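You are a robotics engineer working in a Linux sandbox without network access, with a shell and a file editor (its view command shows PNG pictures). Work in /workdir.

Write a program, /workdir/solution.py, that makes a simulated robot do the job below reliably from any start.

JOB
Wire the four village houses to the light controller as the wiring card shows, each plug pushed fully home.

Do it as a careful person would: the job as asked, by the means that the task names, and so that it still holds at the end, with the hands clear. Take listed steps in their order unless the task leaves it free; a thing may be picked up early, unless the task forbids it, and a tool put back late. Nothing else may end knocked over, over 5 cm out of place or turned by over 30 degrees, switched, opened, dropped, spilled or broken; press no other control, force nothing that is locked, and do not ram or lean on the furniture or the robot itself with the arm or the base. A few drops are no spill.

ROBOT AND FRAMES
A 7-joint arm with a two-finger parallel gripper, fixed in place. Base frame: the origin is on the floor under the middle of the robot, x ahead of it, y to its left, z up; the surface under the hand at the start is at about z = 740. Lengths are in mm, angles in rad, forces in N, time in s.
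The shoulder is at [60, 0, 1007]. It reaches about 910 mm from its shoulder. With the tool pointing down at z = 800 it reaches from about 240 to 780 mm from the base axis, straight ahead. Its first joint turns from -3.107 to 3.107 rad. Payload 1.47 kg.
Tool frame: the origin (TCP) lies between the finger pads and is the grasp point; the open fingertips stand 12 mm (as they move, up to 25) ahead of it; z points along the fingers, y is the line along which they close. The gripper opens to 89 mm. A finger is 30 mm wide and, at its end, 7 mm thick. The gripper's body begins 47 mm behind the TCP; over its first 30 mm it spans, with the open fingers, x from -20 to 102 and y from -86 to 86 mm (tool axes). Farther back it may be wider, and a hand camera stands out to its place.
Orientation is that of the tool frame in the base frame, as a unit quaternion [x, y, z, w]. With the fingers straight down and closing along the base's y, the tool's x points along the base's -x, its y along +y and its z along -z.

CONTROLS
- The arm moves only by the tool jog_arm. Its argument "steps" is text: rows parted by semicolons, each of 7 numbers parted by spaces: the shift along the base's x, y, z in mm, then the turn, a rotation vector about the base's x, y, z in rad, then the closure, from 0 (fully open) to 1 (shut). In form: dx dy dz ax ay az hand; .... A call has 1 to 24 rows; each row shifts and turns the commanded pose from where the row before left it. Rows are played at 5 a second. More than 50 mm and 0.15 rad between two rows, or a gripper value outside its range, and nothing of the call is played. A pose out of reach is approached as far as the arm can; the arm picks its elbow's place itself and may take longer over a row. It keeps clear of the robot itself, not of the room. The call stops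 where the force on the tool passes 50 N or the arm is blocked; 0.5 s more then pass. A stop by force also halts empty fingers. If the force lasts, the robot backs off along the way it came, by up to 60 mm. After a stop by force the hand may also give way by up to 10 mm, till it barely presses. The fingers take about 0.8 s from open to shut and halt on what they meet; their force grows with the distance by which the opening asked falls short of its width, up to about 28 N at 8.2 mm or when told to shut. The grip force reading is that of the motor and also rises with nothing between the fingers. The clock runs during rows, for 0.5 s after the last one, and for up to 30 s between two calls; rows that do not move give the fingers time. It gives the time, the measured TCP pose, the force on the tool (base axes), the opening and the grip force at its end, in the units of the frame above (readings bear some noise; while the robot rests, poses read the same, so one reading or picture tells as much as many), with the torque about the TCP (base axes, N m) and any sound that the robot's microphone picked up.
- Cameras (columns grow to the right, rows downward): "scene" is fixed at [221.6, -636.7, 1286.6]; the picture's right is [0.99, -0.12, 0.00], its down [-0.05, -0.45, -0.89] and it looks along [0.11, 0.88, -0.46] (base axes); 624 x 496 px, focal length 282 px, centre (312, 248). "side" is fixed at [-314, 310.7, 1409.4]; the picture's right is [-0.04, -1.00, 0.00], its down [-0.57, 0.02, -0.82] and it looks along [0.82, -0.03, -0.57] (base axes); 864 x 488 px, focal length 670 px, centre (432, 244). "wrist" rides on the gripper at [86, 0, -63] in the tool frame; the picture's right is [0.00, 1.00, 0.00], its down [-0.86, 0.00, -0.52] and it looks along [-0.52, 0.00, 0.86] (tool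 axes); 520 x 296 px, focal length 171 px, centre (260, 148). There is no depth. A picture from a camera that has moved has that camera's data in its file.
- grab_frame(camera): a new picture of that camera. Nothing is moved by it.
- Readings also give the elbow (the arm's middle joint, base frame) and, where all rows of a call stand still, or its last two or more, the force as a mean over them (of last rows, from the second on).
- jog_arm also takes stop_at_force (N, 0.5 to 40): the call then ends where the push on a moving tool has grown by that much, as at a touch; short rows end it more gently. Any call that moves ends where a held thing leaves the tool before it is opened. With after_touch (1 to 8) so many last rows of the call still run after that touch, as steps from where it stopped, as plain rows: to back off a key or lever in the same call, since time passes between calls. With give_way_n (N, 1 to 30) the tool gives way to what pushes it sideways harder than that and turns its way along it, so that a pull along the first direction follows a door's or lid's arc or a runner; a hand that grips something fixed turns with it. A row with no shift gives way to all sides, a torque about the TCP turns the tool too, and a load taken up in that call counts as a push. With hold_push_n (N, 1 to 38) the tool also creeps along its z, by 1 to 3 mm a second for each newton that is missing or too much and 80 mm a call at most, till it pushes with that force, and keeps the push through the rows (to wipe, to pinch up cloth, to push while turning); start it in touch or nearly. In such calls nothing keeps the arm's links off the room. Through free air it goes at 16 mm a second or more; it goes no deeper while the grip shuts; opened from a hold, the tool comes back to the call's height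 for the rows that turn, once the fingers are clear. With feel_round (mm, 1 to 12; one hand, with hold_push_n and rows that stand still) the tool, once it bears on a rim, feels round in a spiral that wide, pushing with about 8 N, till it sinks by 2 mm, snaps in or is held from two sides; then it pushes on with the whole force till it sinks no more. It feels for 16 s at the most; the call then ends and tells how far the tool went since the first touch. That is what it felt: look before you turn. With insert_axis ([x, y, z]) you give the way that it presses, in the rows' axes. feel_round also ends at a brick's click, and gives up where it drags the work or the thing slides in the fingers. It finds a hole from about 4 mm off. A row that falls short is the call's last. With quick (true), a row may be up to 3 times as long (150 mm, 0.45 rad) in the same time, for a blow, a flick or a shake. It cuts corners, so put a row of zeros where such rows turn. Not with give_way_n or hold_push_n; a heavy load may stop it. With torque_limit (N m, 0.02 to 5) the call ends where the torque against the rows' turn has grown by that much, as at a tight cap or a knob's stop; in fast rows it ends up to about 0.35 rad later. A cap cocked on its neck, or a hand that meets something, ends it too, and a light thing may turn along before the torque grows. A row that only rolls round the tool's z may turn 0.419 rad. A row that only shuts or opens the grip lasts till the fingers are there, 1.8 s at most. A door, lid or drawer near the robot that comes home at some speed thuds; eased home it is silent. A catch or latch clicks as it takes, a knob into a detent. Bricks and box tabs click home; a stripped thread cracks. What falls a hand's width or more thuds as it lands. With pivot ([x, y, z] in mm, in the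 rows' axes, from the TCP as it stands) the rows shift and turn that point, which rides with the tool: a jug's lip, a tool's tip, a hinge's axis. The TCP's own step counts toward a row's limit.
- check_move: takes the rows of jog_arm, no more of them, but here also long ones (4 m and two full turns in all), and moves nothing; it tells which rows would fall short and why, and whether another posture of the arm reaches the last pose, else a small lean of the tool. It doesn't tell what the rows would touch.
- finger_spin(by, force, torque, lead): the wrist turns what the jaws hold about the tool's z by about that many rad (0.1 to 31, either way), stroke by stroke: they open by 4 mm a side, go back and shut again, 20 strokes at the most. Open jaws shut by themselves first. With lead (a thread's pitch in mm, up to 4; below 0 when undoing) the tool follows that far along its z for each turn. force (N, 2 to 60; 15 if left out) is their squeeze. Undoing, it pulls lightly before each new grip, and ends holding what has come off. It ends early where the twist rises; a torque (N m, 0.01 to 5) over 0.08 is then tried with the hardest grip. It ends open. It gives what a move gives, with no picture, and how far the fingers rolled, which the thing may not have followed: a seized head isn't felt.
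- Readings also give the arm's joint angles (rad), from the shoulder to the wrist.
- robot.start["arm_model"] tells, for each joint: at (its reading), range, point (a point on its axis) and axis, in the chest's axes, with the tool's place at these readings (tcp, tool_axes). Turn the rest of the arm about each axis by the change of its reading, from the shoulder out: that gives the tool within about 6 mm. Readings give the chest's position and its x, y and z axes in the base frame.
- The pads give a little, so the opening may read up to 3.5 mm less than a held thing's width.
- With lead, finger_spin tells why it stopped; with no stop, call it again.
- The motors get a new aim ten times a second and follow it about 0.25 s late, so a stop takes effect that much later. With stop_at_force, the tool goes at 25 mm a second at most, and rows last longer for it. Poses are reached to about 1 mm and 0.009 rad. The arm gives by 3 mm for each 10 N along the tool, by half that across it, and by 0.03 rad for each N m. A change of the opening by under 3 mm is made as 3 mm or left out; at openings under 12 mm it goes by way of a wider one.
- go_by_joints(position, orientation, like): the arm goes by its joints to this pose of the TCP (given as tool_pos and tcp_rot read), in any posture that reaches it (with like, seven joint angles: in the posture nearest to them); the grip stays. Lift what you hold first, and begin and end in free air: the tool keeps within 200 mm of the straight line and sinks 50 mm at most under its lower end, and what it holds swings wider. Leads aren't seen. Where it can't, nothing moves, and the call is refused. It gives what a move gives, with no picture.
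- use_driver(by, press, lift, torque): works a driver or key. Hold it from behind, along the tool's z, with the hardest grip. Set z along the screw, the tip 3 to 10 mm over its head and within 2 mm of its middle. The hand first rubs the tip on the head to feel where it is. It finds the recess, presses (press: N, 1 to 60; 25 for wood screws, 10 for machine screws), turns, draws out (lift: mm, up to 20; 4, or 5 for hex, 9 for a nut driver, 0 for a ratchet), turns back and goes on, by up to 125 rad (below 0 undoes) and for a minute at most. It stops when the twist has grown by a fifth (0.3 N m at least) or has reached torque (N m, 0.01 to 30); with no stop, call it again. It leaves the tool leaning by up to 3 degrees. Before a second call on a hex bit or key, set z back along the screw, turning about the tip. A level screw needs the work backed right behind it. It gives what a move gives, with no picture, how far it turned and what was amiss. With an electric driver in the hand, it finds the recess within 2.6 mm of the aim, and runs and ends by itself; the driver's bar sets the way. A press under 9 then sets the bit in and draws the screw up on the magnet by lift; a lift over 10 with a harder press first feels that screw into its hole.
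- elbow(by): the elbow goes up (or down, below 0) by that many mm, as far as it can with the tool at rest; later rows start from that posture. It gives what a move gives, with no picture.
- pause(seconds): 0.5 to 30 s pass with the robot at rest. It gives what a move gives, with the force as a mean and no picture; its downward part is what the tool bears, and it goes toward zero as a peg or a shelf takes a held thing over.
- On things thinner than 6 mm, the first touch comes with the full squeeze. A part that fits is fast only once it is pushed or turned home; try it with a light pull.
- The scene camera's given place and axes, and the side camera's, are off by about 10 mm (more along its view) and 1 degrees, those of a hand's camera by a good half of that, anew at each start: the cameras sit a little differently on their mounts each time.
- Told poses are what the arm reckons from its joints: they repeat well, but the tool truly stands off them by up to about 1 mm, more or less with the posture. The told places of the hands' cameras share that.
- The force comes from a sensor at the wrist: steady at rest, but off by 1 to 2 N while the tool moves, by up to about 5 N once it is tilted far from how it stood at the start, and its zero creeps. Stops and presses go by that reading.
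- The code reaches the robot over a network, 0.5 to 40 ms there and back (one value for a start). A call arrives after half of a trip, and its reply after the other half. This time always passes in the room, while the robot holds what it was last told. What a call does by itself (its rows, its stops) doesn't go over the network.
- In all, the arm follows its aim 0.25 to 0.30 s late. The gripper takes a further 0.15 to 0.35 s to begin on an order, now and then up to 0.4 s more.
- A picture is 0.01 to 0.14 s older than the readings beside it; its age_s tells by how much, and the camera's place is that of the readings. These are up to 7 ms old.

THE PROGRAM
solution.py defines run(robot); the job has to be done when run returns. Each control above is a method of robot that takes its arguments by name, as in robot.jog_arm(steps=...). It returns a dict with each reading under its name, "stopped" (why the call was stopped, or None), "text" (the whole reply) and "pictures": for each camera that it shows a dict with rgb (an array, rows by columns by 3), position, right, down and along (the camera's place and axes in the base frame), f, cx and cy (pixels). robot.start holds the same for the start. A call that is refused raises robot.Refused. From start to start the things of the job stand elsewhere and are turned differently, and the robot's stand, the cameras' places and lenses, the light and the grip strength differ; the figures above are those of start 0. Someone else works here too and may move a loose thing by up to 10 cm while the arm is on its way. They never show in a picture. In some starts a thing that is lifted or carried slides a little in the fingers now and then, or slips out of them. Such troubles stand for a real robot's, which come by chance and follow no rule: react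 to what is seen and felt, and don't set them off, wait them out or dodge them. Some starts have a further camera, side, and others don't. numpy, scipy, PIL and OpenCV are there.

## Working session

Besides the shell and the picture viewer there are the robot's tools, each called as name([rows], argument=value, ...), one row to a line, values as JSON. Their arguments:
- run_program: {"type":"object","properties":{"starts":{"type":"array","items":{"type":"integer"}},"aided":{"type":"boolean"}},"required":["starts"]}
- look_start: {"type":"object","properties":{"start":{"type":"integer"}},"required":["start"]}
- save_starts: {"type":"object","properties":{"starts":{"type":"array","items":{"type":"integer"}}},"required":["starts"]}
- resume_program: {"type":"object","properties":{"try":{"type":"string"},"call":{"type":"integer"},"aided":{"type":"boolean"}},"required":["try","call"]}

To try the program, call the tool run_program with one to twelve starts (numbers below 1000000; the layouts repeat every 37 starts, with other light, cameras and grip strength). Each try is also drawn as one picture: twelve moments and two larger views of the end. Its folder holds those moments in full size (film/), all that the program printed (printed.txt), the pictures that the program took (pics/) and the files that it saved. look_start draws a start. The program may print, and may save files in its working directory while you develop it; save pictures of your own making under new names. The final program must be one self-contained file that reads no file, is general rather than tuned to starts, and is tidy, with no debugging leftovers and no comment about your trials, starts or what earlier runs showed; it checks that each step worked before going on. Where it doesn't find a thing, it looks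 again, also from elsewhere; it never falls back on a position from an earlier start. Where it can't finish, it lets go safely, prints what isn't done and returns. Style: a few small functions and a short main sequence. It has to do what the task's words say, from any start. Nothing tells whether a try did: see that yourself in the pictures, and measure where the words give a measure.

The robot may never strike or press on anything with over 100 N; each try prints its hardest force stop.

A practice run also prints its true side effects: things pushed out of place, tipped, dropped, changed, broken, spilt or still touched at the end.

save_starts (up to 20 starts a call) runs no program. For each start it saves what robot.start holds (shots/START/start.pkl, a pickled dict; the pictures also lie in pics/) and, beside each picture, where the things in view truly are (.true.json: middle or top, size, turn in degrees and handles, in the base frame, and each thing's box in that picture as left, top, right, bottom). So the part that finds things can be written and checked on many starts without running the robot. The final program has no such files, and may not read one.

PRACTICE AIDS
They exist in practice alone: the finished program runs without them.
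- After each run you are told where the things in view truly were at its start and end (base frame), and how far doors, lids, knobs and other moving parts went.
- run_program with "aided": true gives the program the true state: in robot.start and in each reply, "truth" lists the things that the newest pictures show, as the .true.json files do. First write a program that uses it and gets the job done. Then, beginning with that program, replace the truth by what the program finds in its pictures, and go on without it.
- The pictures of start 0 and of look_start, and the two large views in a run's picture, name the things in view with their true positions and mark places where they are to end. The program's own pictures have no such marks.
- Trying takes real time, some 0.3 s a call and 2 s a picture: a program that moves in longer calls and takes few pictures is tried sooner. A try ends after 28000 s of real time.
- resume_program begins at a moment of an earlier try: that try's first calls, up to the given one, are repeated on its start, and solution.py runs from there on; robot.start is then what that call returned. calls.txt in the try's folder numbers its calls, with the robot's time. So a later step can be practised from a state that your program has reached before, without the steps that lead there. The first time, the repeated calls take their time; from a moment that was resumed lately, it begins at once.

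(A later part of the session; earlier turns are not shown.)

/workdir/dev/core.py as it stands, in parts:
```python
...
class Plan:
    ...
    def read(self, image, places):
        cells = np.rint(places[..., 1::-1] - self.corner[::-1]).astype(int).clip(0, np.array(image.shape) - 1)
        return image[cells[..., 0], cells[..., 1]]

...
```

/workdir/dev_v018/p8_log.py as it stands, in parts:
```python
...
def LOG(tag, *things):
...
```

```bash
cd /workdir && cat dev/p3_eye.py
```

```text
# ---------------------------------------------------------------- the hand camera and the row

View = namedtuple("View", "rgb position axes f centre clear")   # clear: the rows above the fingertips


class Eye:
    """The hand camera. Its mounting error (6 numbers) and the row's pose (3) are fitted together."""

    def __init__(self, arm):
        self.arm, self.fit, self.sightings = arm, np.zeros(9), []
        p, rot = arm.base_pose()
        self.mount = rot.T @ (arm.robot.start["pictures"]["wrist"]["position"] - p)

    def look(self):
        picture = self.arm.robot.grab_frame(camera="wrist")["pictures"]["wrist"]
        p, rot = self.arm.base_pose()
        view = View(picture["rgb"], p + rot @ self.mount, np.c_[picture["right"], picture["down"], picture["along"]],
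                    picture["f"], np.array([picture["cx"], picture["cy"]]) - 0.5, 0)
        tip = self.arm.p + self.arm.rot @ [18, 0, TIPS_Z if self.arm.width < 80 else 14]
        return view._replace(clear=self.project(view, tip)[1] - 3)

    def camera(self, view, fit=None):
        """The camera's place and axes in the row's frame."""
        fit = self.fit if fit is None else fit
        origin, axes = row_frame(fit[6:])
        return (view.position + view.axes @ fit[:3] - origin) @ axes, axes.T @ view.axes @ turn(fit[3:6])

    def project(self, view, points, fit=None):
        position, axes = self.camera(view, fit)
        rays = (points - position) @ axes
        return rays[..., :2] / np.maximum(rays[..., 2:], 1.0) * view.f + view.centre

    def sample(self, view, points):
        """The picture's colours at a grid of points (black outside of it)."""
        pixels = self.project(view, points).astype(np.float32)
        return cv2.remap(view.rgb, pixels, None, cv2.INTER_CUBIC).astype(np.float32)

    def find_socket(self, view, u, window):
        """Where a socket's middle shows on the row's face, or None: a pale ring on the controller, else a hole."""
        ring, cell = u in OUTLETS.values(), 0.5
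        half = 11.5 if ring else 7.0
        span = np.arange(-half, half + cell, cell)
        radius = np.hypot(*np.meshgrid(span, span))
        pattern = cv2.GaussianBlur(((radius > 3.3) & (radius < (9.3 if ring else 99))).astype(np.float32), (0, 0), 1.6)
        span = np.arange(-half - window, half + window + cell, cell)
        points = np.array([u, 0, SOCKET_H]) + span[None, :, None] * U + span[:, None, None] * UP
        pixels = self.project(view, points[[0, 0, -1, -1], [0, -1, 0, -1]])
        size = np.sqrt(cv2.contourArea(cv2.convexHull(pixels.astype(np.float32)))) / (span[-1] - span[0])
        if (pixels < 0).any() or (pixels > 2 * view.centre).any() or size < 0.36:
            return None
        match = cv2.matchTemplate(self.sample(view, points).mean(2), pattern, cv2.TM_CCOEFF_NORMED)
        i, j = np.unravel_index(match.argmax(), match.shape)
        if match[i, j] < (0.85 if ring else 0.75) or min(i, j) == 0 or max(i, j) == len(match) - 1:
            return None
        shift = np.array([j + peak(match[i, j - 1:j + 2]), 0, i + peak(match[i - 1:i + 2, j])]) * cell
        return np.array([u - window, 0, SOCKET_H - window]) + shift

    def calibrate(self, view, window):
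        """Adds the sockets that a view shows to the fit. Returns their number."""
        seen = [(u, self.find_socket(view, u, window)) for u in SOCKETS]
        seen = [(u, point) for u, point in seen if point is not None]
        if len(seen) < 3:
            return 0
        self.sightings.append((view, np.array([[u, 0, SOCKET_H] for u, _ in seen]),
                               self.project(view, np.array([point for _, point in seen]))))

        def misfit(fit):
            errors = [(self.project(v, points, fit) - pixels).ravel() for v, points, pixels in self.sightings]
            return np.concatenate(errors + [fit[:3] / 20, fit[3:6] / 0.04])

        self.fit = least_squares(misfit, self.fit, loss="soft_l1", f_scale=0.4, x_scale=[1] * 3 + [0.003] * 3 + [1, 1, 0.003]).x
        self.arm.origin, self.arm.axes = row_frame(self.fit[6:])
        return len(seen)


def peak(three):
    """Offset of a parabola's top from the middle of three values."""
    return (three[0] - three[2]) / (2 * (three[0] - 2 * three[1] + three[2]) - 1e-9)


def locate(eye, view, looks, poses):
    """The pose (u, n, yaw) of a thing at which its points best meet their masks, and the share that do."""
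    looks = [(np.pad(mask, 1), points) for mask, points in looks]

    def score(poses):
        total = 0
        for mask, points in looks:
            pixels = (eye.project(view, placed(points, poses)) + 1.5).astype(int).clip(0, np.array(mask.shape[::-1]) - 1)
            total = total + mask[pixels[..., 1], pixels[..., 0]].mean(1)
        return total / len(looks)

    scores, dice = score(poses), np.random.default_rng(0)
    for spread in (1.0, 0.5, 0.25):
        best = poses[np.argsort(-scores)[:60]]
        poses = (best[:, None] + dice.normal(size=(60, 60, 3)) * spread * np.array([10, 10, 0.04])).reshape(-1, 3)
        scores = score(poses)
    return poses[np.argsort(-scores)[:30]].mean(0), scores.max()


def gable(u):
    return np.r_[lattice([u - 32, u + 32], [40], [72, 108]), lattice([u - 12, u + 12], [40], [120])]


def spot_row(eye, view):
    """Sets the row's pose to what best explains a view's colours. Returns the share that it explains."""
    image = cv2.GaussianBlur(view.rgb.astype(np.float32), (0, 0), 0.8) + 1
    (r, g, b), value = image.transpose(2, 0, 1), image.max(2)
    tint = 1 - image.min(2) / value
    dark, pale = (value < 95) & (tint < 0.35), (value > 95) & (tint < 0.24)
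    table = (tint > 0.24) & (tint < 0.52) & (r > g) & (g > b) & (g > 0.72 * r)
    looks = [((g < 0.5 * r) & (b < 0.5 * r), gable(HOUSES["red"])), (b > 1.4 * r, gable(HOUSES["blue"])),
             ((b < 0.35 * r) & (g > 0.58 * r), gable(HOUSES["yellow"])),
             (dark, lattice(range(-92, 93, 46), [0], [10, 56])), (dark, lattice(range(-92, 93, 46), [6, 60], [66])),
             (pale, lattice([-320, -240, -200, -120], [0], [12, 52])), (pale, lattice([320, 240, 200, 120], [0], [12, 52])),
             (table, lattice(range(-300, 301, 120), [-8], [0]))]
    distance, azimuth, skew = lattice(np.arange(420, 880, 16), angle_of(view.axes[:, 2]) + np.arange(-1.1, 1.1, 0.025),
                                      np.arange(-0.8, 0.81, 0.07)).T
    eye.fit, eye.sightings = np.zeros(9), []
    eye.fit[6:], share = locate(eye, view, looks, np.c_[distance * np.cos(azimuth), distance * np.sin(azimuth),
                                                         azimuth + skew - np.pi / 2])
    return share


def find_row(arm, eye):
    """Looks round from high up until the row is in view, then measures it and the camera from near by."""
    for heading in (0.7, 0.0, 1.4, -0.6, 2.0):
        arm.origin, arm.axes = row_frame([0, 0, 0])
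        arm.line(np.r_[arm.target[:2], max(arm.target[2], 320)])
        p = 390 * unit(heading + 0.3) + 320 * UP
        arm.line(p, arm.headings(p, heading)[0], 0.15)
        if spot_row(eye, eye.look()) > 0.55 and measure_row(arm, eye):
            return
    raise Stuck("the row of houses was not found")


def measure_row(arm, eye):
    arm.origin, arm.axes = row_frame(eye.fit[6:])
    arm.travel(np.array([-40, -190, 270]), np.pi / 2 - 0.3, 0.3)
    view = eye.look()
    if spot_row(eye, view) < 0.6 or not eye.calibrate(view, 14):
        return False
    views = 0
    for u, h, skew in ((0, 150, -0.3), (-130, 110, -0.9), (130, 110, 0.9), (0, 110, 0.3)):
        arm.travel(np.array([u, LANE_N, h]), np.pi / 2 + skew, 0.1)
        arm.grip(FULL_OPENING)
        views += eye.calibrate(eye.look(), 9) > 0
    return views >= 3


# ---------------------------------------------------------------- the wiring card

CARD_LINES = np.array([272.5, 229.5, 186.0, 142.0])   # heights of its four lines
DIGITS = {1: [(-6, 9), (3, 15), (3, -15)],
          2: [(-7, 9), (-3, 15), (4, 15), (7, 9), (4, 1), (-7, -15), (8, -15)],
          3: [(-7, 10), (-2, 15), (6, 12), (5, 4), (0, 1), (8, -6), (6, -13), (-2, -15), (-7, -10)],
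          4: [(5, -15), (5, 15), (1, 15), (-8, -7), (9, -7)]}


def on_card(xs, hs):
    """Points on the card's leaning face, in the card's own frame."""
    points = lattice(xs, [0], np.ravel(hs))
    return points + np.outer(0.47 * (points[:, 2] - 261), N)


def spot_card(eye, view):
    grey = cv2.GaussianBlur(view.rgb.min(2).astype(np.float32), (0, 0), 0.7) + 1
    ink = ((1 - grey / cv2.dilate(grey, np.ones((13, 13)))) / 0.5).clip(0, 1)
    paper = (1 - ink) * (grey > 0.72 * view.rgb.max(2))
    lines = CARD_LINES[:, None]
    looks = [(ink, on_card([155, 163], lines + [-13, -4, 4, 13])), (ink, on_card(range(-48, 121, 24), lines - 9.5)),
             (ink, np.r_[on_card([-188, -166], lines - 6), on_card(range(-140, -70, 20), lines)]),
             (paper, on_card([-203, 137, 180, 200], lines + [-14, 0, 14])),
             (paper, np.r_[on_card([-45, -30, 100, 118], lines + [2, 14]), on_card([-130, -90], lines + [-20, 20])])]
    return locate(eye, view, looks, lattice(np.arange(-220, 221, 8), np.arange(190, 360, 14), np.arange(-0.25, 0.26, 0.06)))


def hue(tint):
    """The name of a printed colour, given as a share of the paper's."""
    r, g, b = tint
    strength = {"red": r - max(g, b), "green": g - max(r, b), "blue": b - max(r, g), "yellow": min(r, g) - b}
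    return "white" if tint.mean() > 0.88 else max(strength, key=strength.get)


def digit(patch):
    def likeness(number):
        pattern = np.zeros((44, 32), np.float32)
        cv2.polylines(pattern, [np.array(DIGITS[number]) + (16, 22)], False, 1.0, 5)
        return cv2.matchTemplate(patch, -cv2.GaussianBlur(pattern, (0, 0), 2), cv2.TM_CCOEFF_NORMED).max()
    return max(DIGITS, key=likeness)


def read_lines(eye, view):
    """Each line's house, lead colour and outlet."""
    pose, _ = spot_card(eye, view)

    def patch(xs, hs):
        return eye.sample(view, placed(on_card(xs, hs), pose[None]).reshape(len(xs), len(hs), 3).transpose(1, 0, 2))

    def colour(xs, hs):
        return np.median(patch(xs, hs).reshape(-1, 3), 0)

    return [(hue(colour(range(-187, -166, 4), h + np.arange(-10, 1, 2)) / colour(range(-145, -70, 5), [h + 20])),
             hue(colour(range(-45, 120, 5), h + np.arange(-11, -7.5)) / colour([-45, -35, 105, 115], [h + 4, h + 12])),
             digit(patch(range(138, 181), h + np.arange(-27, 28)).mean(2))) for h in CARD_LINES]


def read_card(arm, eye):
    """For each lead's colour, the places u of its two sockets."""
    for u, h, lean in ((0, 370, 0.85), (90, 420, 0.8), (-90, 420, 0.8), (0, 330, 0.95), (160, 370, 0.9)):
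        arm.travel(np.array([u, LANE_N, h]), np.pi / 2 + 0.25, lean)
        view = eye.look()
        lines = read_lines(eye, view)
        LOG("card", view, lines)
        if [set(column) for column in zip(*lines)] == [set(HOUSES), set(COLOURS), set(OUTLETS)]:
            return {colour: sorted([HOUSES[house], OUTLETS[outlet]]) for house, colour, outlet in lines}
    raise Stuck("the wiring card could not be read")
```

```bash
cd /workdir && cat dev/p4_map.py
```

```text
# ---------------------------------------------------------------- finding the leads

Plug = namedtuple("Plug", "colour p heading score")
TABLE, UNSEEN = len(COLOURS), len(COLOURS) + 1
TRACK_STEP = 4
# The leads' colours and the table's own, each divided by the table's, and how far shade may dim them
TINTS = np.array([[0.38, 0.70, 1.55], [1.24, 0.43, 0.50], [1.62, 1.87, 2.33], [0.51, 1.10, 0.79], [1, 1, 1]])
DIMMEST = (0.5, 0.5, 0.66, 0.5, 0.2)


def classify(tints):
    """Which of TINTS each colour is nearest to, with shade allowed for."""
    misses = []
    for tint, dimmest in zip(TINTS, DIMMEST):
        light = (tints @ tint / (tint @ tint)).clip(dimmest, 1.25)
        misses.append(((tints - light[:, None] * tint) ** 2).sum(1))
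    return np.argmin(np.transpose(misses) * [1, 1, 1.2, 0.55, 1], 1)


def plug_outline(slope):
    """Points on and round a plug seen at a slope along its axis, and weights: above 0 where its colour shows."""
    points = lattice(np.arange(-36, 37, 1.5), np.arange(-10.5, 11, 1.5), [0])
    x, y = points[:, 0], abs(points[:, 1])
    bulge = slope * np.sqrt((42 - y ** 2).clip(0))
    half = np.select([x > 13.5 + bulge, x > -12.5 - bulge, x > -23], [-9, 6.5, 3.5], 2.0)
    weights = np.where(y < half, 1.0, -0.5 * (y > half + 1) * (y < half + 4.6))
    weights[(x > 14 + bulge) & (x < 20 + bulge) & (y > 2) & (y < 7)] = -1.0
    weights[(x > 27) & (y < 4)] = -0.7
    return points[weights != 0], weights[weights != 0] / abs(weights).sum()


class Plan:
    """The table from above, in cells of 1 mm: which lead's colour lies where."""

    def __init__(self, eye, views, left=-540, right=540, height=PLUG_H):
        self.corner = np.array([left, EDGE_N + 6])
        u, n = np.meshgrid(np.arange(left, right), np.arange(self.corner[1], 0))
        points = np.stack([u, n, np.full(u.shape, height)], -1)
        self.labels, nearest = np.full(u.shape, UNSEEN), np.full(u.shape, np.inf)
        for view in views:
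            pixels = eye.project(view, points)
            seen = (pixels > 1).all(2) & (pixels < [2 * view.centre[0] - 1, view.clear]).all(2)
            distance = np.linalg.norm(points - eye.camera(view)[0], axis=2)
            better = seen & (distance < nearest)
            if better.any():
                rgb = eye.sample(view, points)
                self.labels[better] = classify(rgb[better] / np.median(rgb[seen], 0))
                nearest[better] = distance[better]
        self.labels[[0, -1]] = self.labels[:, [0, -1]] = UNSEEN

    def read(self, image, places):
        cells = np.rint(places[..., 1::-1] - self.corner[::-1]).astype(int).clip(0, np.array(image.shape) - 1)
        return image[cells[..., 0], cells[..., 1]]

    def places(self, mask):
        return np.argwhere(mask)[:, ::-1] + self.corner

    def lead(self, colour):
        return self.labels == COLOURS.index(colour)

    def others(self, colour):
        return (self.labels < TABLE) & ~self.lead(colour)

    def evidence(self, colour):
        """1 where a lead shows, -1 on the bare table, 0 where it may be hidden."""
        return cv2.GaussianBlur(self.lead(colour) * 1.0 - (self.labels == TABLE), (0, 0), 0.8)

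    def plugs(self, colour, slope=0.15):
        """What may be plugs of a colour, whole or half hidden, the clearest first."""
        evidence, (outline, weights), found = self.evidence(colour), plug_outline(slope), []
        thick = self.places(cv2.blur(self.lead(colour) * 1.0, (9, 9)) > 0.7)[::2]
        poses = np.array([[*place, angle] for place in thick for angle in np.arange(0, 6.28, 0.2)]).reshape(-1, 3)
        scores = self.read(evidence, placed(outline, poses)) @ weights
        while len(found) < 4 and len(poses):
            near = poses[scores.argmax()] + lattice(*[np.arange(-2, 2.1, 0.5)] * 2, np.arange(-0.2, 0.21, 0.025))
            fine = self.read(evidence, placed(outline, near)) @ weights
            pose = near[np.argsort(-fine)[:12]].mean(0)
            found.append(Plug(colour, np.r_[pose[:2], PLUG_H], pose[2], fine.max()))
            ahead, aside = ((poses[:, :2] - pose[:2]) @ turn(UP * pose[2])[:2, :2]).T
            apart = (abs(ahead) > 24) | (abs(aside) > 10)
            poses, scores = poses[apart], scores[apart]
        return found

    def crowding(self, poses, length, near):
        """For each pose, the share of the strips under the two fingers that leads take up."""
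        strips = lattice(np.arange(-length / 2, length / 2, 2), np.r_[-near:-21:-2, near:21:2], [0])
        return self.read(self.labels < TABLE, placed(strips, poses)).mean(1)

    def overhangs(self, colour):
        """The places where a lead runs over the table's front edge."""
        rim = self.lead(colour)[:14].astype(np.uint8)
        _, _, boxes, middles = cv2.connectedComponentsWithStats(cv2.morphologyEx(rim, cv2.MORPH_CLOSE, np.ones((3, 3))))
        return [middle + self.corner for box, middle in zip(boxes[1:], middles[1:]) if box[3] > 9]

    def follow(self, colour, start, heading=None):
        """Places TRACK_STEP apart along a lead from a place on it, going straight on where cables cross."""
        own = cv2.GaussianBlur(self.lead(colour) * 1.0, (0, 0), 1.5)
        others = cv2.dilate(self.others(colour) * 1.0, np.ones((5, 5)))
        gain = np.maximum((3 * own).clip(0, 1.5) - 0.5, 0.45 * others - 0.5) - (self.labels == UNSEEN)
        bends = np.linspace(-0.45, 0.45, 7)
        tracks = lattice(start[:1], start[1:2], np.arange(0, 6.28, 0.15) if heading is None else [heading])[:, None]
        scores, best, top = np.zeros(len(tracks)), tracks[0], 0
        while len(tracks) and tracks.shape[1] * TRACK_STEP < CABLE + 80:
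            parents = np.arange(len(tracks)).repeat(len(bends))
            headings = (tracks[:, -1, 2:] + bends).ravel()
            steps = np.c_[tracks[parents, -1, :2] + TRACK_STEP * np.c_[np.cos(headings), np.sin(headings)], headings]
            retraced = (((tracks[parents, :-3, :2] - steps[:, None, :2]) ** 2).sum(2) < 7 ** 2).any(1)
            scores = (scores[:, None] - 3 * bends ** 2).ravel() + np.minimum(self.read(gain, steps), np.where(retraced, -0.1, 1))
            order = np.argsort(-scores)
            keep = order[np.sort(np.unique(np.rint(steps[order] / [2.5, 2.5, 0.25]), axis=0, return_index=True)[1])][:400]
            keep = keep[scores[keep] > top - 5]
            tracks, scores = np.concatenate([tracks[parents[keep]], steps[keep, None]], 1), scores[keep]
            if len(keep) and scores[0] > top:
                best, top = tracks[0], scores[0]
        return best[:, :2]

    def seat(self, colour, u):
        """How far along n the middle of a plug in front of a socket is, going by its rear end, or None."""
        ns = np.arange(-3, -48, -1)
        rows = self.read(self.lead(colour), lattice(u + np.arange(-14, 15), ns, [0])).reshape(-1, len(ns))
        wide = rows.sum(0) > 9.5
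        fits = [(2 * wide[max(k - 16, 0):k].mean() - wide[k:k + 8].mean(), n) for k, n in enumerate(ns) if n < -18]
        return max(fits)[1] + 13 if max(fits)[0] > 1.1 else None


def survey(arm, eye, again=False):
    """Maps the table from places along the row; a second look is taken from other places."""
    arm.opening = FULL_OPENING
    heading, views = arm.side_heading(), []
    places = lattice([-330, -110, 110, 330], [-200], [260]) if again else lattice([-300, -100, 100, 300], [-150], [280])
    for place in places[::-1] if arm.p[0] > 0 else places:
        arm.travel(place - attitude(heading, -0.3) @ eye.mount, heading, -0.3)
        views.append(eye.look())
        arm.unwind()
    return Plan(eye, views)
```

```bash
cd /workdir && cat dev/p5_work.py
```

```text
# ---------------------------------------------------------------- room for the hand

def hand_hull():
    """Points on the slightly open hand, in the tool's axes."""
    def block(xs, ys, zs):
        return lattice(*(np.linspace(a, b, int(abs(b - a) / 12) + 2) for a, b in (xs, ys, zs)))

    gap = PLUG_OPENING / 2
    links = [block((-10, 10), (0, gap + 25.5 + 0.7 * (back - 27)), (-back, -back)) for back in range(18, 50, 2)]
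    half = np.concatenate(links + [
        block((-16, 16), (gap, gap + 7), (TIPS_Z, 14)), block((-16, 16), (gap, gap + 13), (14, -15)),
        block((-22, 22), (0, 52), (-47, -47)), block((-30, 30), (0, 52), (-90, -90)),
        block((-37, 37), (0, 45), (-150, -200)), block((-58, -30), (0, 25), (-85, -85)),
        block((22, 116), (0, 45), (-62, -62))])
    return np.unique(np.r_[half, half * [1, -1, 1]], axis=0)


HAND = hand_hull()


def hand_fits(arm, p, heading, home):
    """Whether the hand can come down to p without touching the row or the plugs in its sockets."""
    if not arm.reaches(np.r_[p[:2], LANE_H], attitude(heading, LEAN)):
        return False
    points = p + HAND @ attitude(heading, LEAN).T
    boxes = ROW_BOXES + [((u - 7, -45, 0), (u + 7, 0, 48)) for u in home]
    return not any(((points > np.subtract(low, 2.5)) & (points < np.add(high, 2.5))).all(1).any() for low, high in boxes)


def roll_at(arm, u):
    """The least roll about the pin that brings a socket well within reach."""
    rolls = np.copysign(np.arange(0, 0.41, 0.05), arm.shoulder[0] - u)
    return next((roll for roll in rolls if arm.reaches([u, 0, LANE_H], attitude(np.pi / 2, LEAN, roll))), rolls[-1])


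def grip_place(plug, roll=0.0):
    return plug.p + attitude(plug.heading, 0, roll) @ [GRIP_BACK, 0, PLUG_H - GRIP_H]


def can_take(arm, plan, plug, home, crowding):
    tips = (plug.p - (GRIP_BACK - 3) * unit(plug.heading))[:2]
    return (plan.crowding(np.array([[*tips, plug.heading]]), 36, 10)[0] < crowding
            and hand_fits(arm, grip_place(plug), plug.heading, home))


# ---------------------------------------------------------------- gripping and letting go

def hover(arm, p, heading, roll=0.0, later=None):
    arm.opening = PLUG_OPENING
    if not arm.travel(np.r_[p[:2], LANE_H], heading, LEAN, roll, later):
        raise Stuck("the hand did not get there")
    arm.grip(PLUG_OPENING)


def pinch(arm, p, heading, roll=0.0, depth=0.0):
    """Brings the open fingers down astride something, feeling for what may lie under them, and shuts them."""
    arm.settle(p + 14 * arm.up, heading, LEAN, roll)
    arm.line(arm.target - (14 + depth) * arm.up, step=2.5, stop_at_force=4)
    if arm.p[2] > p[2] + 2:
        raise Stuck("something lies under the fingers")
    arm.grip(0)
    LOG("gripped", arm.width, arm.p - p, arm.force, arm.reply["grasp_force"])


def release(arm):
    """Opens the fingers and lifts them straight up, so that cables slide off; one that holds is given slack."""
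    arm.grip(PLUG_OPENING)
    for _ in range(4):
        arm.line(arm.target + max(170 - arm.target[2], 0) * arm.up, stop_at_force=TUG)
        if not arm.reply["stopped"]:
            return
        LOG("HOOKED", arm.p, arm.force)
        arm.line(arm.target + 25 * unit(angle_of(arm.force)), stop_at_force=TUG)


def lay_down(arm):
    """Puts whatever is held on the table, clear of the row, and lets go."""
    if arm.opening == 0 and arm.width > 1.5 and arm.p[2] > GRIP_H + 10:
        if arm.target[1] > LANE_N + 1:
            arm.line([arm.target[0], LANE_N, arm.target[2]], roll=0.0, stop_at_force=TUG)
        arm.line(np.r_[arm.target[:2], GRIP_H + 4], step=4, stop_at_force=4)
    release(arm)


# ---------------------------------------------------------------- plugging in

def take(arm, eye, plug, u, home):
    """Looks at a plug again from near by and grips it. Returns its middle in the tool's axes."""
    hover(arm, grip_place(plug), plug.heading, later=(u * U - 30 * N, np.pi / 2))
    plan = Plan(eye, [eye.look()], int(plug.p[0]) - 80, int(plug.p[0]) + 80)
    near = [other for other in plan.plugs(plug.colour, slope=0.7) if other.score > 0.55
            and np.linalg.norm(other.p - plug.p) < 12 and abs(wrap(other.heading - plug.heading)) < 0.4]
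    LOG("close", plan, near)
    if not near or not hand_fits(arm, grip_place(near[0]), near[0].heading, home):
        raise Stuck("the plug is not where it was")
    pinch(arm, grip_place(near[0]), near[0].heading)
    if not 11.5 < arm.width < 14.5:
        raise Stuck("the fingers did not close on the plug alone")
    return (near[0].p - arm.p) @ arm.rot


def carry(arm, u, attempt):
    """Takes the held plug to the lane in front of a socket; where the wrist can turn either way round,
    attempts take turns. If the lead snags, it goes back for slack."""
    arm.move(np.r_[arm.target[:2], LANE_H], stop_at_force=TUG)
    if arm.target[1] > LANE_N:
        arm.move(lane(arm.target), stop_at_force=TUG)
    start, heading, ways = arm.target, arm.heading, arm.headings(u * U - 30 * N, np.pi / 2)
    LOG("turn by", ways[attempt % len(ways)] - arm.heading)
    if not arm.line([u, LANE_N, LANE_H], ways[attempt % len(ways)], stop_at_force=TUG):
        arm.line(start, arm.headings(start, heading)[0], stop_at_force=TUG)
        raise Stuck("the plug could not be carried to its socket")
    if arm.width < 11:
        raise Stuck("the plug has slipped out of the fingers")


def push(arm):
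    """Pushes the held plug ahead in steps, giving way to the sides, and then takes the load off it.
    Returns "home" once it has snapped in and goes no deeper, "blocked" or "stiff"."""
    rest, shift, snapped, depths, forces = arm.force, 8 * N, False, [], []
    outcome = None
    while outcome is None:
        arm.move(arm.target + shift, step=4)
        force = arm.force - rest
        depths.append(arm.p[1])
        forces.append(-force[1])
        shift = 3 * N + (0.3 * force * [1, 0, 1]).clip(-1.5, 1.5)
        gain, too_deep = depths[-1] - depths[np.argmax(np.array(forces) > 2.5)], depths[-1] > DEEPEST_N
        LOG("  push", depths[-1], force, "SNAP" * ("snap" in arm.reply["text"]))
        if snapped and (depths[-1] - depths[-2] < 0.6 and forces[-1] > 14 or forces[-1] > 26 or too_deep):
            outcome = "home"
        snapped = snapped or "snap" in arm.reply["text"]
        if not snapped and forces[-1] > 16 and gain < 1.2:
            outcome = "blocked"
        elif not snapped and (forces[-1] > 36 or too_deep):
            outcome = "stiff"
    arm.move(arm.target - max(forces[-1], 0) / 2.2 * N, step=6)
    return outcome


def insert(arm, eye, u, held):
    """Feels for the socket with the pin, pushes the plug home and lets go of it."""
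    roll = roll_at(arm, u)
    front = np.array([u, -30, SOCKET_H]) - attitude(np.pi / 2, LEAN, roll) @ held
    arm.move(front - 25 * N + 8 * UP, roll=roll, stop_at_force=TUG)
    LOG("inhand", eye.look(), arm.width, arm.reply["joint angles"])
    for aside, up in ((0, 0), (0, 3), (0, -3), (0, 6), (3, 1), (-3, 1)):
        arm.settle(front + aside * U + up * UP, np.pi / 2, LEAN, roll)
        outcome = push(arm)
        LOG("outcome", outcome, aside, up)
        if outcome == "home":
            return release(arm)
        arm.line(np.r_[arm.target[0], front[1], arm.target[2]], step=6)
        if outcome == "stiff":
            break
    raise Stuck("the plug did not go into its socket")


def holds_fast(arm, colour, u):
    """Tries the plug in a socket with a light pull; one that comes out is laid on the table."""
    roll = roll_at(arm, u)
    p = grip_place(Plug(colour, np.array([u, SEATED, SOCKET_H]), np.pi / 2, 1), roll)
    hover(arm, p, np.pi / 2, roll)
    rest = arm.force
    pinch(arm, p, np.pi / 2, roll)
    start = arm.target
    while arm.width > 11 and arm.target[1] > start[1] - 7:
        arm.move(arm.target - N)
        LOG("  pull", arm.p[1], arm.force - rest)
        if (arm.force - rest)[1] > 2.5:
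            arm.move(start)
            release(arm)
            return True
    lay_down(arm)
    return False


def check_sockets(arm, eye, wiring, home):
    """Looks down on all sockets and brings home up to date; where the look leaves a doubt, the hand decides."""
    arm.opening, views = FULL_OPENING, []
    for u in sorted((-220, 0, 220), reverse=bool(arm.p[0] > 0)):
        arm.travel(np.array([u, -100, LANE_H + 15]), -np.pi / 2, -0.45)
        views.append(eye.look())
        arm.unwind()
    import pickle; pickle.dump((eye.fit, [tuple(v) for v in views], home), open('final.pkl', 'wb'))  # LOG
    plan = Plan(eye, views, -330, 330, SOCKET_H)
    seats = {(u, colour): plan.seat(colour, u) for colour, sockets in wiring.items() for u in sockets}
    usual, last = np.median([SEATED] + [n for n in seats.values() if n is not None]), len(home) == len(SOCKETS)
    LOG("seats", plan, [], sorted(seats.items()))
    for (u, colour), n in seats.items():
        if (u in home) != (n is not None) or last and n < usual - 2:
            LOG("TEST", u, n)
            try:
                fast = holds_fast(arm, colour, u)
            except Stuck:
                fast = u in home and n is not None
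                lay_down(arm)
            LOG("FAST", fast)
            home.pop(u, None)
            if fast:
                home[u] = colour


# ---------------------------------------------------------------- pulling a plug into the open

def loose_plugs(plan, colour, home):
    """What may be plugs of a colour, without those in their sockets."""
    return [plug for plug in plan.plugs(colour)
            if not any(home[u] == colour and abs(plug.p[0] - u) < 25 and plug.p[1] > -32 for u in home)]


def track_from_end(plan, colour, plug, tethers, dice):
    """A lead's track from a loose end, or None. It is followed from the plug, and from the socket of its other
    end, and the fuller track is taken. With neither to go by, it is taken up at a thick spot."""
    tracks = [plan.follow(colour, np.array([u, -8]), -np.pi / 2)[::-1] for u in tethers]
    if plug:
        tracks.append(plan.follow(colour, plug.p, plug.heading + np.pi))
    tracks = tracks or [plan.follow(colour, spot.p) for spot in plan.plugs(colour)]
    return max(tracks, key=lambda track: len(track) + dice.uniform(0, 30), default=None)


def cable_hold(arm, plan, colour, track, first, home, dice):
    """Where on a track, early but from its place first on, the fingers can best take the cable alone.
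    Returns the TCP's place, the heading and the place's number."""
    numbers = np.arange(first, len(track) - 3)
    ahead, behind = track[numbers + 3] - track[numbers], track[numbers] - track[numbers - 3]
    poses = np.c_[track[numbers], angle_of((ahead + behind).T)]
    clutter = plan.crowding(poses, 38, 6) + plan.read(cv2.blur(plan.others(colour) * 1.0, (21, 21)), poses)
    bend = abs(wrap(angle_of(ahead.T) - angle_of(behind.T)))
    costs = TRACK_STEP * numbers + 3000 * clutter + 150 * bend + dice.uniform(0, 40, len(numbers))
    for k in np.argsort(costs):
        hold = np.r_[poses[k, :2], GRIP_H]
        for heading in sorted(poses[k, 2] + [0, np.pi], key=lambda heading: abs(wrap(arm.winding(hold, heading)))):
            if hand_fits(arm, hold - 3 * unit(heading), heading, home):
                return hold - 3 * unit(heading), heading, numbers[k]
    raise Stuck("the cable is nowhere free")


def open_place(plan, track, number, tethers, dice):
    """Where to pull a place of a track so that the plug at its start, carried or trailing, ends in the open."""
    end, hold = track[0], track[number]
    taken = ((plan.labels == UNSEEN) | (plan.labels < TABLE)).astype(np.uint8)
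    cv2.polylines(taken, [np.rint(track[:number + 20] - plan.corner).astype(np.int32)], False, 0, 9)
    room = cv2.distanceTransform(1 - cv2.circle(taken, np.rint(end - plan.corner).astype(int).tolist(), 16, 0, -1), cv2.DIST_L2, 3)
    goals = lattice(np.arange(-340, 341, 20), np.arange(EDGE_N + 55, LANE_N + 1, 15), [0])[:, :2]
    carried, trailing = goals + end - hold, np.tile(end, (len(goals), 1))
    for share in np.linspace(0, 1, 30):
        hand = hold + share * (goals - hold)
        link = np.linalg.norm(trailing - hand, axis=1, keepdims=True)
        trailing = hand + (trailing - hand) * np.minimum(1, TRACK_STEP * number / link)
    way, drawn = np.linalg.norm(goals - hold, axis=1), np.linalg.norm(trailing - end, axis=1)
    worth = dice.uniform(0, 10, len(goals)) + 2 * drawn.clip(0, 50) - 0.04 * way - (way - 220).clip(0)
    for ends in (carried, trailing):
        worth += plan.read(room, ends).clip(0, 45) - 0.5 * (abs(ends[:, 1] + 160) - 70).clip(0)
    for u in tethers:
        worth -= 3 * (np.linalg.norm(goals - [u, -40], axis=1) - (CABLE - 80 - TRACK_STEP * number)).clip(0)
    return goals[worth.argmax()]


def take_cable(arm, p, heading):
    hover(arm, p, heading)
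    pinch(arm, p, heading, depth=3)
    if arm.width < 1.5:
        raise Stuck("the fingers missed the cable")
    arm.move(np.r_[p[:2], 80], stop_at_force=TUG)


def pull_free(arm, plan, colour, plug, home, dice):
    """Takes a lead by its cable and draws a plug that is hemmed in, hidden or hanging over the edge into the open."""
    tethers, overhangs = [u for u in home if home[u] == colour], plan.overhangs(colour)
    track = track_from_end(plan, colour, plug, tethers, dice)
    if plug is None and overhangs and (len(overhangs) % 2 or track is None):
        p, heading, _ = cable_hold(arm, plan, colour, plan.follow(colour, dice.choice(overhangs)), 4, home, dice)
        u = tethers[0] if tethers else p[0]
        LOG("HAUL", colour, overhangs, p, heading)
        take_cable(arm, p, heading)
        arm.line([u, LANE_N, 240], stop_at_force=TUG)
        arm.line([u, -60, 285], stop_at_force=TUG)
        goal = [u - np.copysign(150, u), LANE_N]
    elif track is not None:
        p, heading, number = cable_hold(arm, plan, colour, track, 12, home, dice)
        goal = open_place(plan, track, number, tethers, dice)
        LOG("PULL", colour, plug is not None, track[0], p, heading, number * TRACK_STEP, goal)
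        take_cable(arm, p, heading)
    else:
        raise Stuck("it is not in view")
    arm.move(np.r_[goal, 80], stop_at_force=TUG)
    lay_down(arm)


# ---------------------------------------------------------------- the job

def choose(plan, wiring, home, setbacks):
    """The lead to work on next and its loose plugs in plain view, in the order to take them. A begun lead comes
    first, then one that might slide off the table, then the one nearest to the row, before others cover it."""
    options = []
    for colour, sockets in wiring.items():
        loose = sum(u not in home for u in sockets)
        if loose:
            plugs = [plug for plug in loose_plugs(plan, colour, home) if plug.score > PLUG_SCORE][:loose]
            ns = [plug.p[1] for plug in plugs] or [LANE_N]
            at_edge = min(ns) < EDGE_N + 50
            plugs.sort(key=lambda plug: plug.p[1], reverse=not at_edge)
            options.append(((-(setbacks[colour] // 5), loose == 1, at_edge, max(ns)), colour, plugs))
    return max(options, key=lambda option: option[0])[1:]


def socket_for(plug, plugs, sockets):
    """The free socket for a plug: the one on its side of the lead, so that the lead does not cross itself."""
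    for other in plugs:
        if other is not plug and len(sockets) == 2:
            return sockets[int(np.cross(unit(plug.heading), other.p - plug.p)[2] > 0)]
    return min(sockets, key=lambda u: abs(u - plug.p[0]))


def wire(arm, eye, wiring, home):
    """Works on one plug at a time, with a fresh look before each, until all are seen to be home."""
    setbacks, dice, failed, trouble = dict.fromkeys(COLOURS, 0), np.random.default_rng(0), None, False
    while len(home) < len(SOCKETS) and sum(setbacks.values()) < 36:
        plan = survey(arm, eye, again=trouble)
        colour, plugs = choose(plan, wiring, home, setbacks)
        LOG("plan", plan, [p for c in COLOURS for p in plan.plugs(c) if p.score > PLUG_SCORE], arm.reply["t"])
        ready = [plug for plug in plugs if can_take(arm, plan, plug, home, 0.02 + 0.01 * setbacks[colour])
                 and (failed is None or np.linalg.norm(plug.p - failed.p) > 12)]
        failed, trouble = None, False
        try:
            if ready:
                u = socket_for(ready[0], plugs, [u for u in wiring[colour] if u not in home])
                LOG("GO", colour, ready[0].p, u)
                held = take(arm, eye, ready[0], u, home)
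                carry(arm, u, setbacks[colour])
                insert(arm, eye, u, held)
                home[u] = colour
            else:
                pull_free(arm, plan, colour, plugs[-1 - setbacks[colour] % len(plugs)] if plugs else None, home, dice)
        except Stuck as why:
            print(f"{colour} lead: {why}")
            LOG("STUCK", colour, why, arm.p, arm.force, arm.width, arm.reply["t"])
            failed, trouble = ready[0] if ready else None, True
            lay_down(arm)
        before = len(home)
        if trouble or before == len(SOCKETS):
            check_sockets(arm, eye, wiring, home)
        setbacks[colour] += trouble or not ready or len(home) < before


def run(robot):
    arm = Arm(robot)
    eye, home = Eye(arm), {}
    try:
        find_row(arm, eye)
        wire(arm, eye, read_card(arm, eye), home)
    except (Stuck, robot.Refused) as why:
        print(f"Giving up: {why}")
        LOG("GIVEUP", why)
        lay_down(arm)
    arm.line(np.r_[lane(arm.target)[:2], 250])
    LOG("plan", survey(arm, eye), [])
    LOG("home", home)
    missing = [name for name, u in SOCKET_NAMES.items() if u not in home]
    print("Not done: no plug is home in " + ", ".join(missing) if missing else "All eight plugs are home.")
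```

```bash
cd /workdir && cat > tmp/assemble.py <<'EOF'
import re,sys
src=''.join(open(f'/workdir/dev/{p}.py').read() for p in ('p1_head','p2_arm','p3_eye','p4_map','p5_work'))
out=[l for l in src.split('\n') if not re.match(r'\s*LOG\(',l) and not l.rstrip().endswith('# LOG')]
txt='\n'.join(out)
txt=re.sub(r'\n+(# -{20,})',r'\n\n\n\1',txt)
open(sys.argv[1],'w').write(txt.rstrip('\n')+'\n')
compile(txt,'x','exec')
print(len(txt.split('\n')),'lines; longest',max(map(len,txt.split('\n'))))
EOF
python3 tmp/assemble.py tmp/final.py; cp solution.py dev/wrapper.py; sh mk.sh; cat tmp/lg.sh; cat dev/p8_log.py dev/rec.py; python3 -m pyflakes tmp/final.py
```

```text
916 lines; longest 131
grep -v "  push\|inhand\|turn by\|close\|outcome home 0 0\|^card" runs/$1/log.txt | sed 's/np.int64//g' | cut -c1-150 | sed 's/^seats.*/seats/' | awk '/^plan/{p=$0;next} /^GO/{g=$0; pp=p; next} /^gripped/{gr=$0; next} /^seats/{next} /^home/{next} {if(g!=""&&/^STUCK/){print pp; print g}; if(/^PULL|^HAUL/){print p}; print; g=""}'


# ---- development only
np.set_printoptions(precision=1, suppress=True, linewidth=200)
_PAL = np.array([[255,80,0],[0,0,255],[255,255,255],[0,200,0],[70,90,110],[0,0,0]], np.uint8)
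_count = [0]
def LOG(tag, *things):
    out = []
    for k, t in enumerate(things):
        if isinstance(t, Plan):
            im = np.ascontiguousarray(_PAL[t.labels])
            for p in things[k + 1]:
                c = placed(np.array([[-12.5,-8,0],[13.5,-8,0],[25,0,0],[13.5,8,0],[-12.5,8,0]]), np.array([[*p.p[:2], p.heading]]))[0,:,:2] - t.corner
                cv2.polylines(im, [np.rint(c).astype(np.int32)], True, (0,255,255), 1)
            _count[0] += 1; name = '%03d_%s' % (_count[0], tag)
            cv2.imwrite(name + '.png', im[::-1]); out.append(name)
            import pickle; t.labels = t.labels.astype(np.uint8); pickle.dump((t.labels, t.corner), open(name + '.pkl', 'wb'))
        elif isinstance(t, View):
            _count[0] += 1; name = '%03d_%s' % (_count[0], tag)
            cv2.imwrite(name + '.png', t.rgb[:, :, ::-1]); out.append(name)
        elif isinstance(t, list) and t and isinstance(t[0], Plug):
            out.append(' '.join('%s(%.0f,%.0f,%.0f|%.2f)' % (p.colour[0], *p.p[:2], np.degrees(wrap(p.heading)), p.score) for p in t))
        elif isinstance(t, float):
            out.append('%.2f' % t)
        else:
            out.append(t)
    with open('log.txt', 'a') as f: print(tag, *out, file=f)
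"""Development wrapper: records calls and the truth, and hides the truth from the program."""
import pickle, time, traceback
class Rec:
    def __init__(s,robot):
        s._r=robot; s.Refused=robot.Refused; s.log=[]; s.truths=[]; s.truth=robot.start.get('truth')
        s.start={k:v for k,v in robot.start.items() if k!='truth'}; s.t0=time.time()
    def __getattr__(s,name):
        f=getattr(s._r,name)
        def call(**kw):
            t0=time.time()
            try: r=f(**kw)
            except s.Refused as e:
                s.log.append((name,kw,str(e))); raise
            r['real']=time.time()-t0
            if 'truth' in r:
                s.truth=r['truth']
                if name=='grab_frame': s.truths.append(r['truth'])
            s.log.append((name,kw,{k:v for k,v in r.items() if k!='pictures'}))
            return {k:v for k,v in r.items() if k!='truth'}
        return call
    def save(s):
        pickle.dump(s.log,open('calls.pkl','wb')); print('real s',round(time.time()-s.t0),'calls',len(s.log))
python3.13: No module named pyflakes
```

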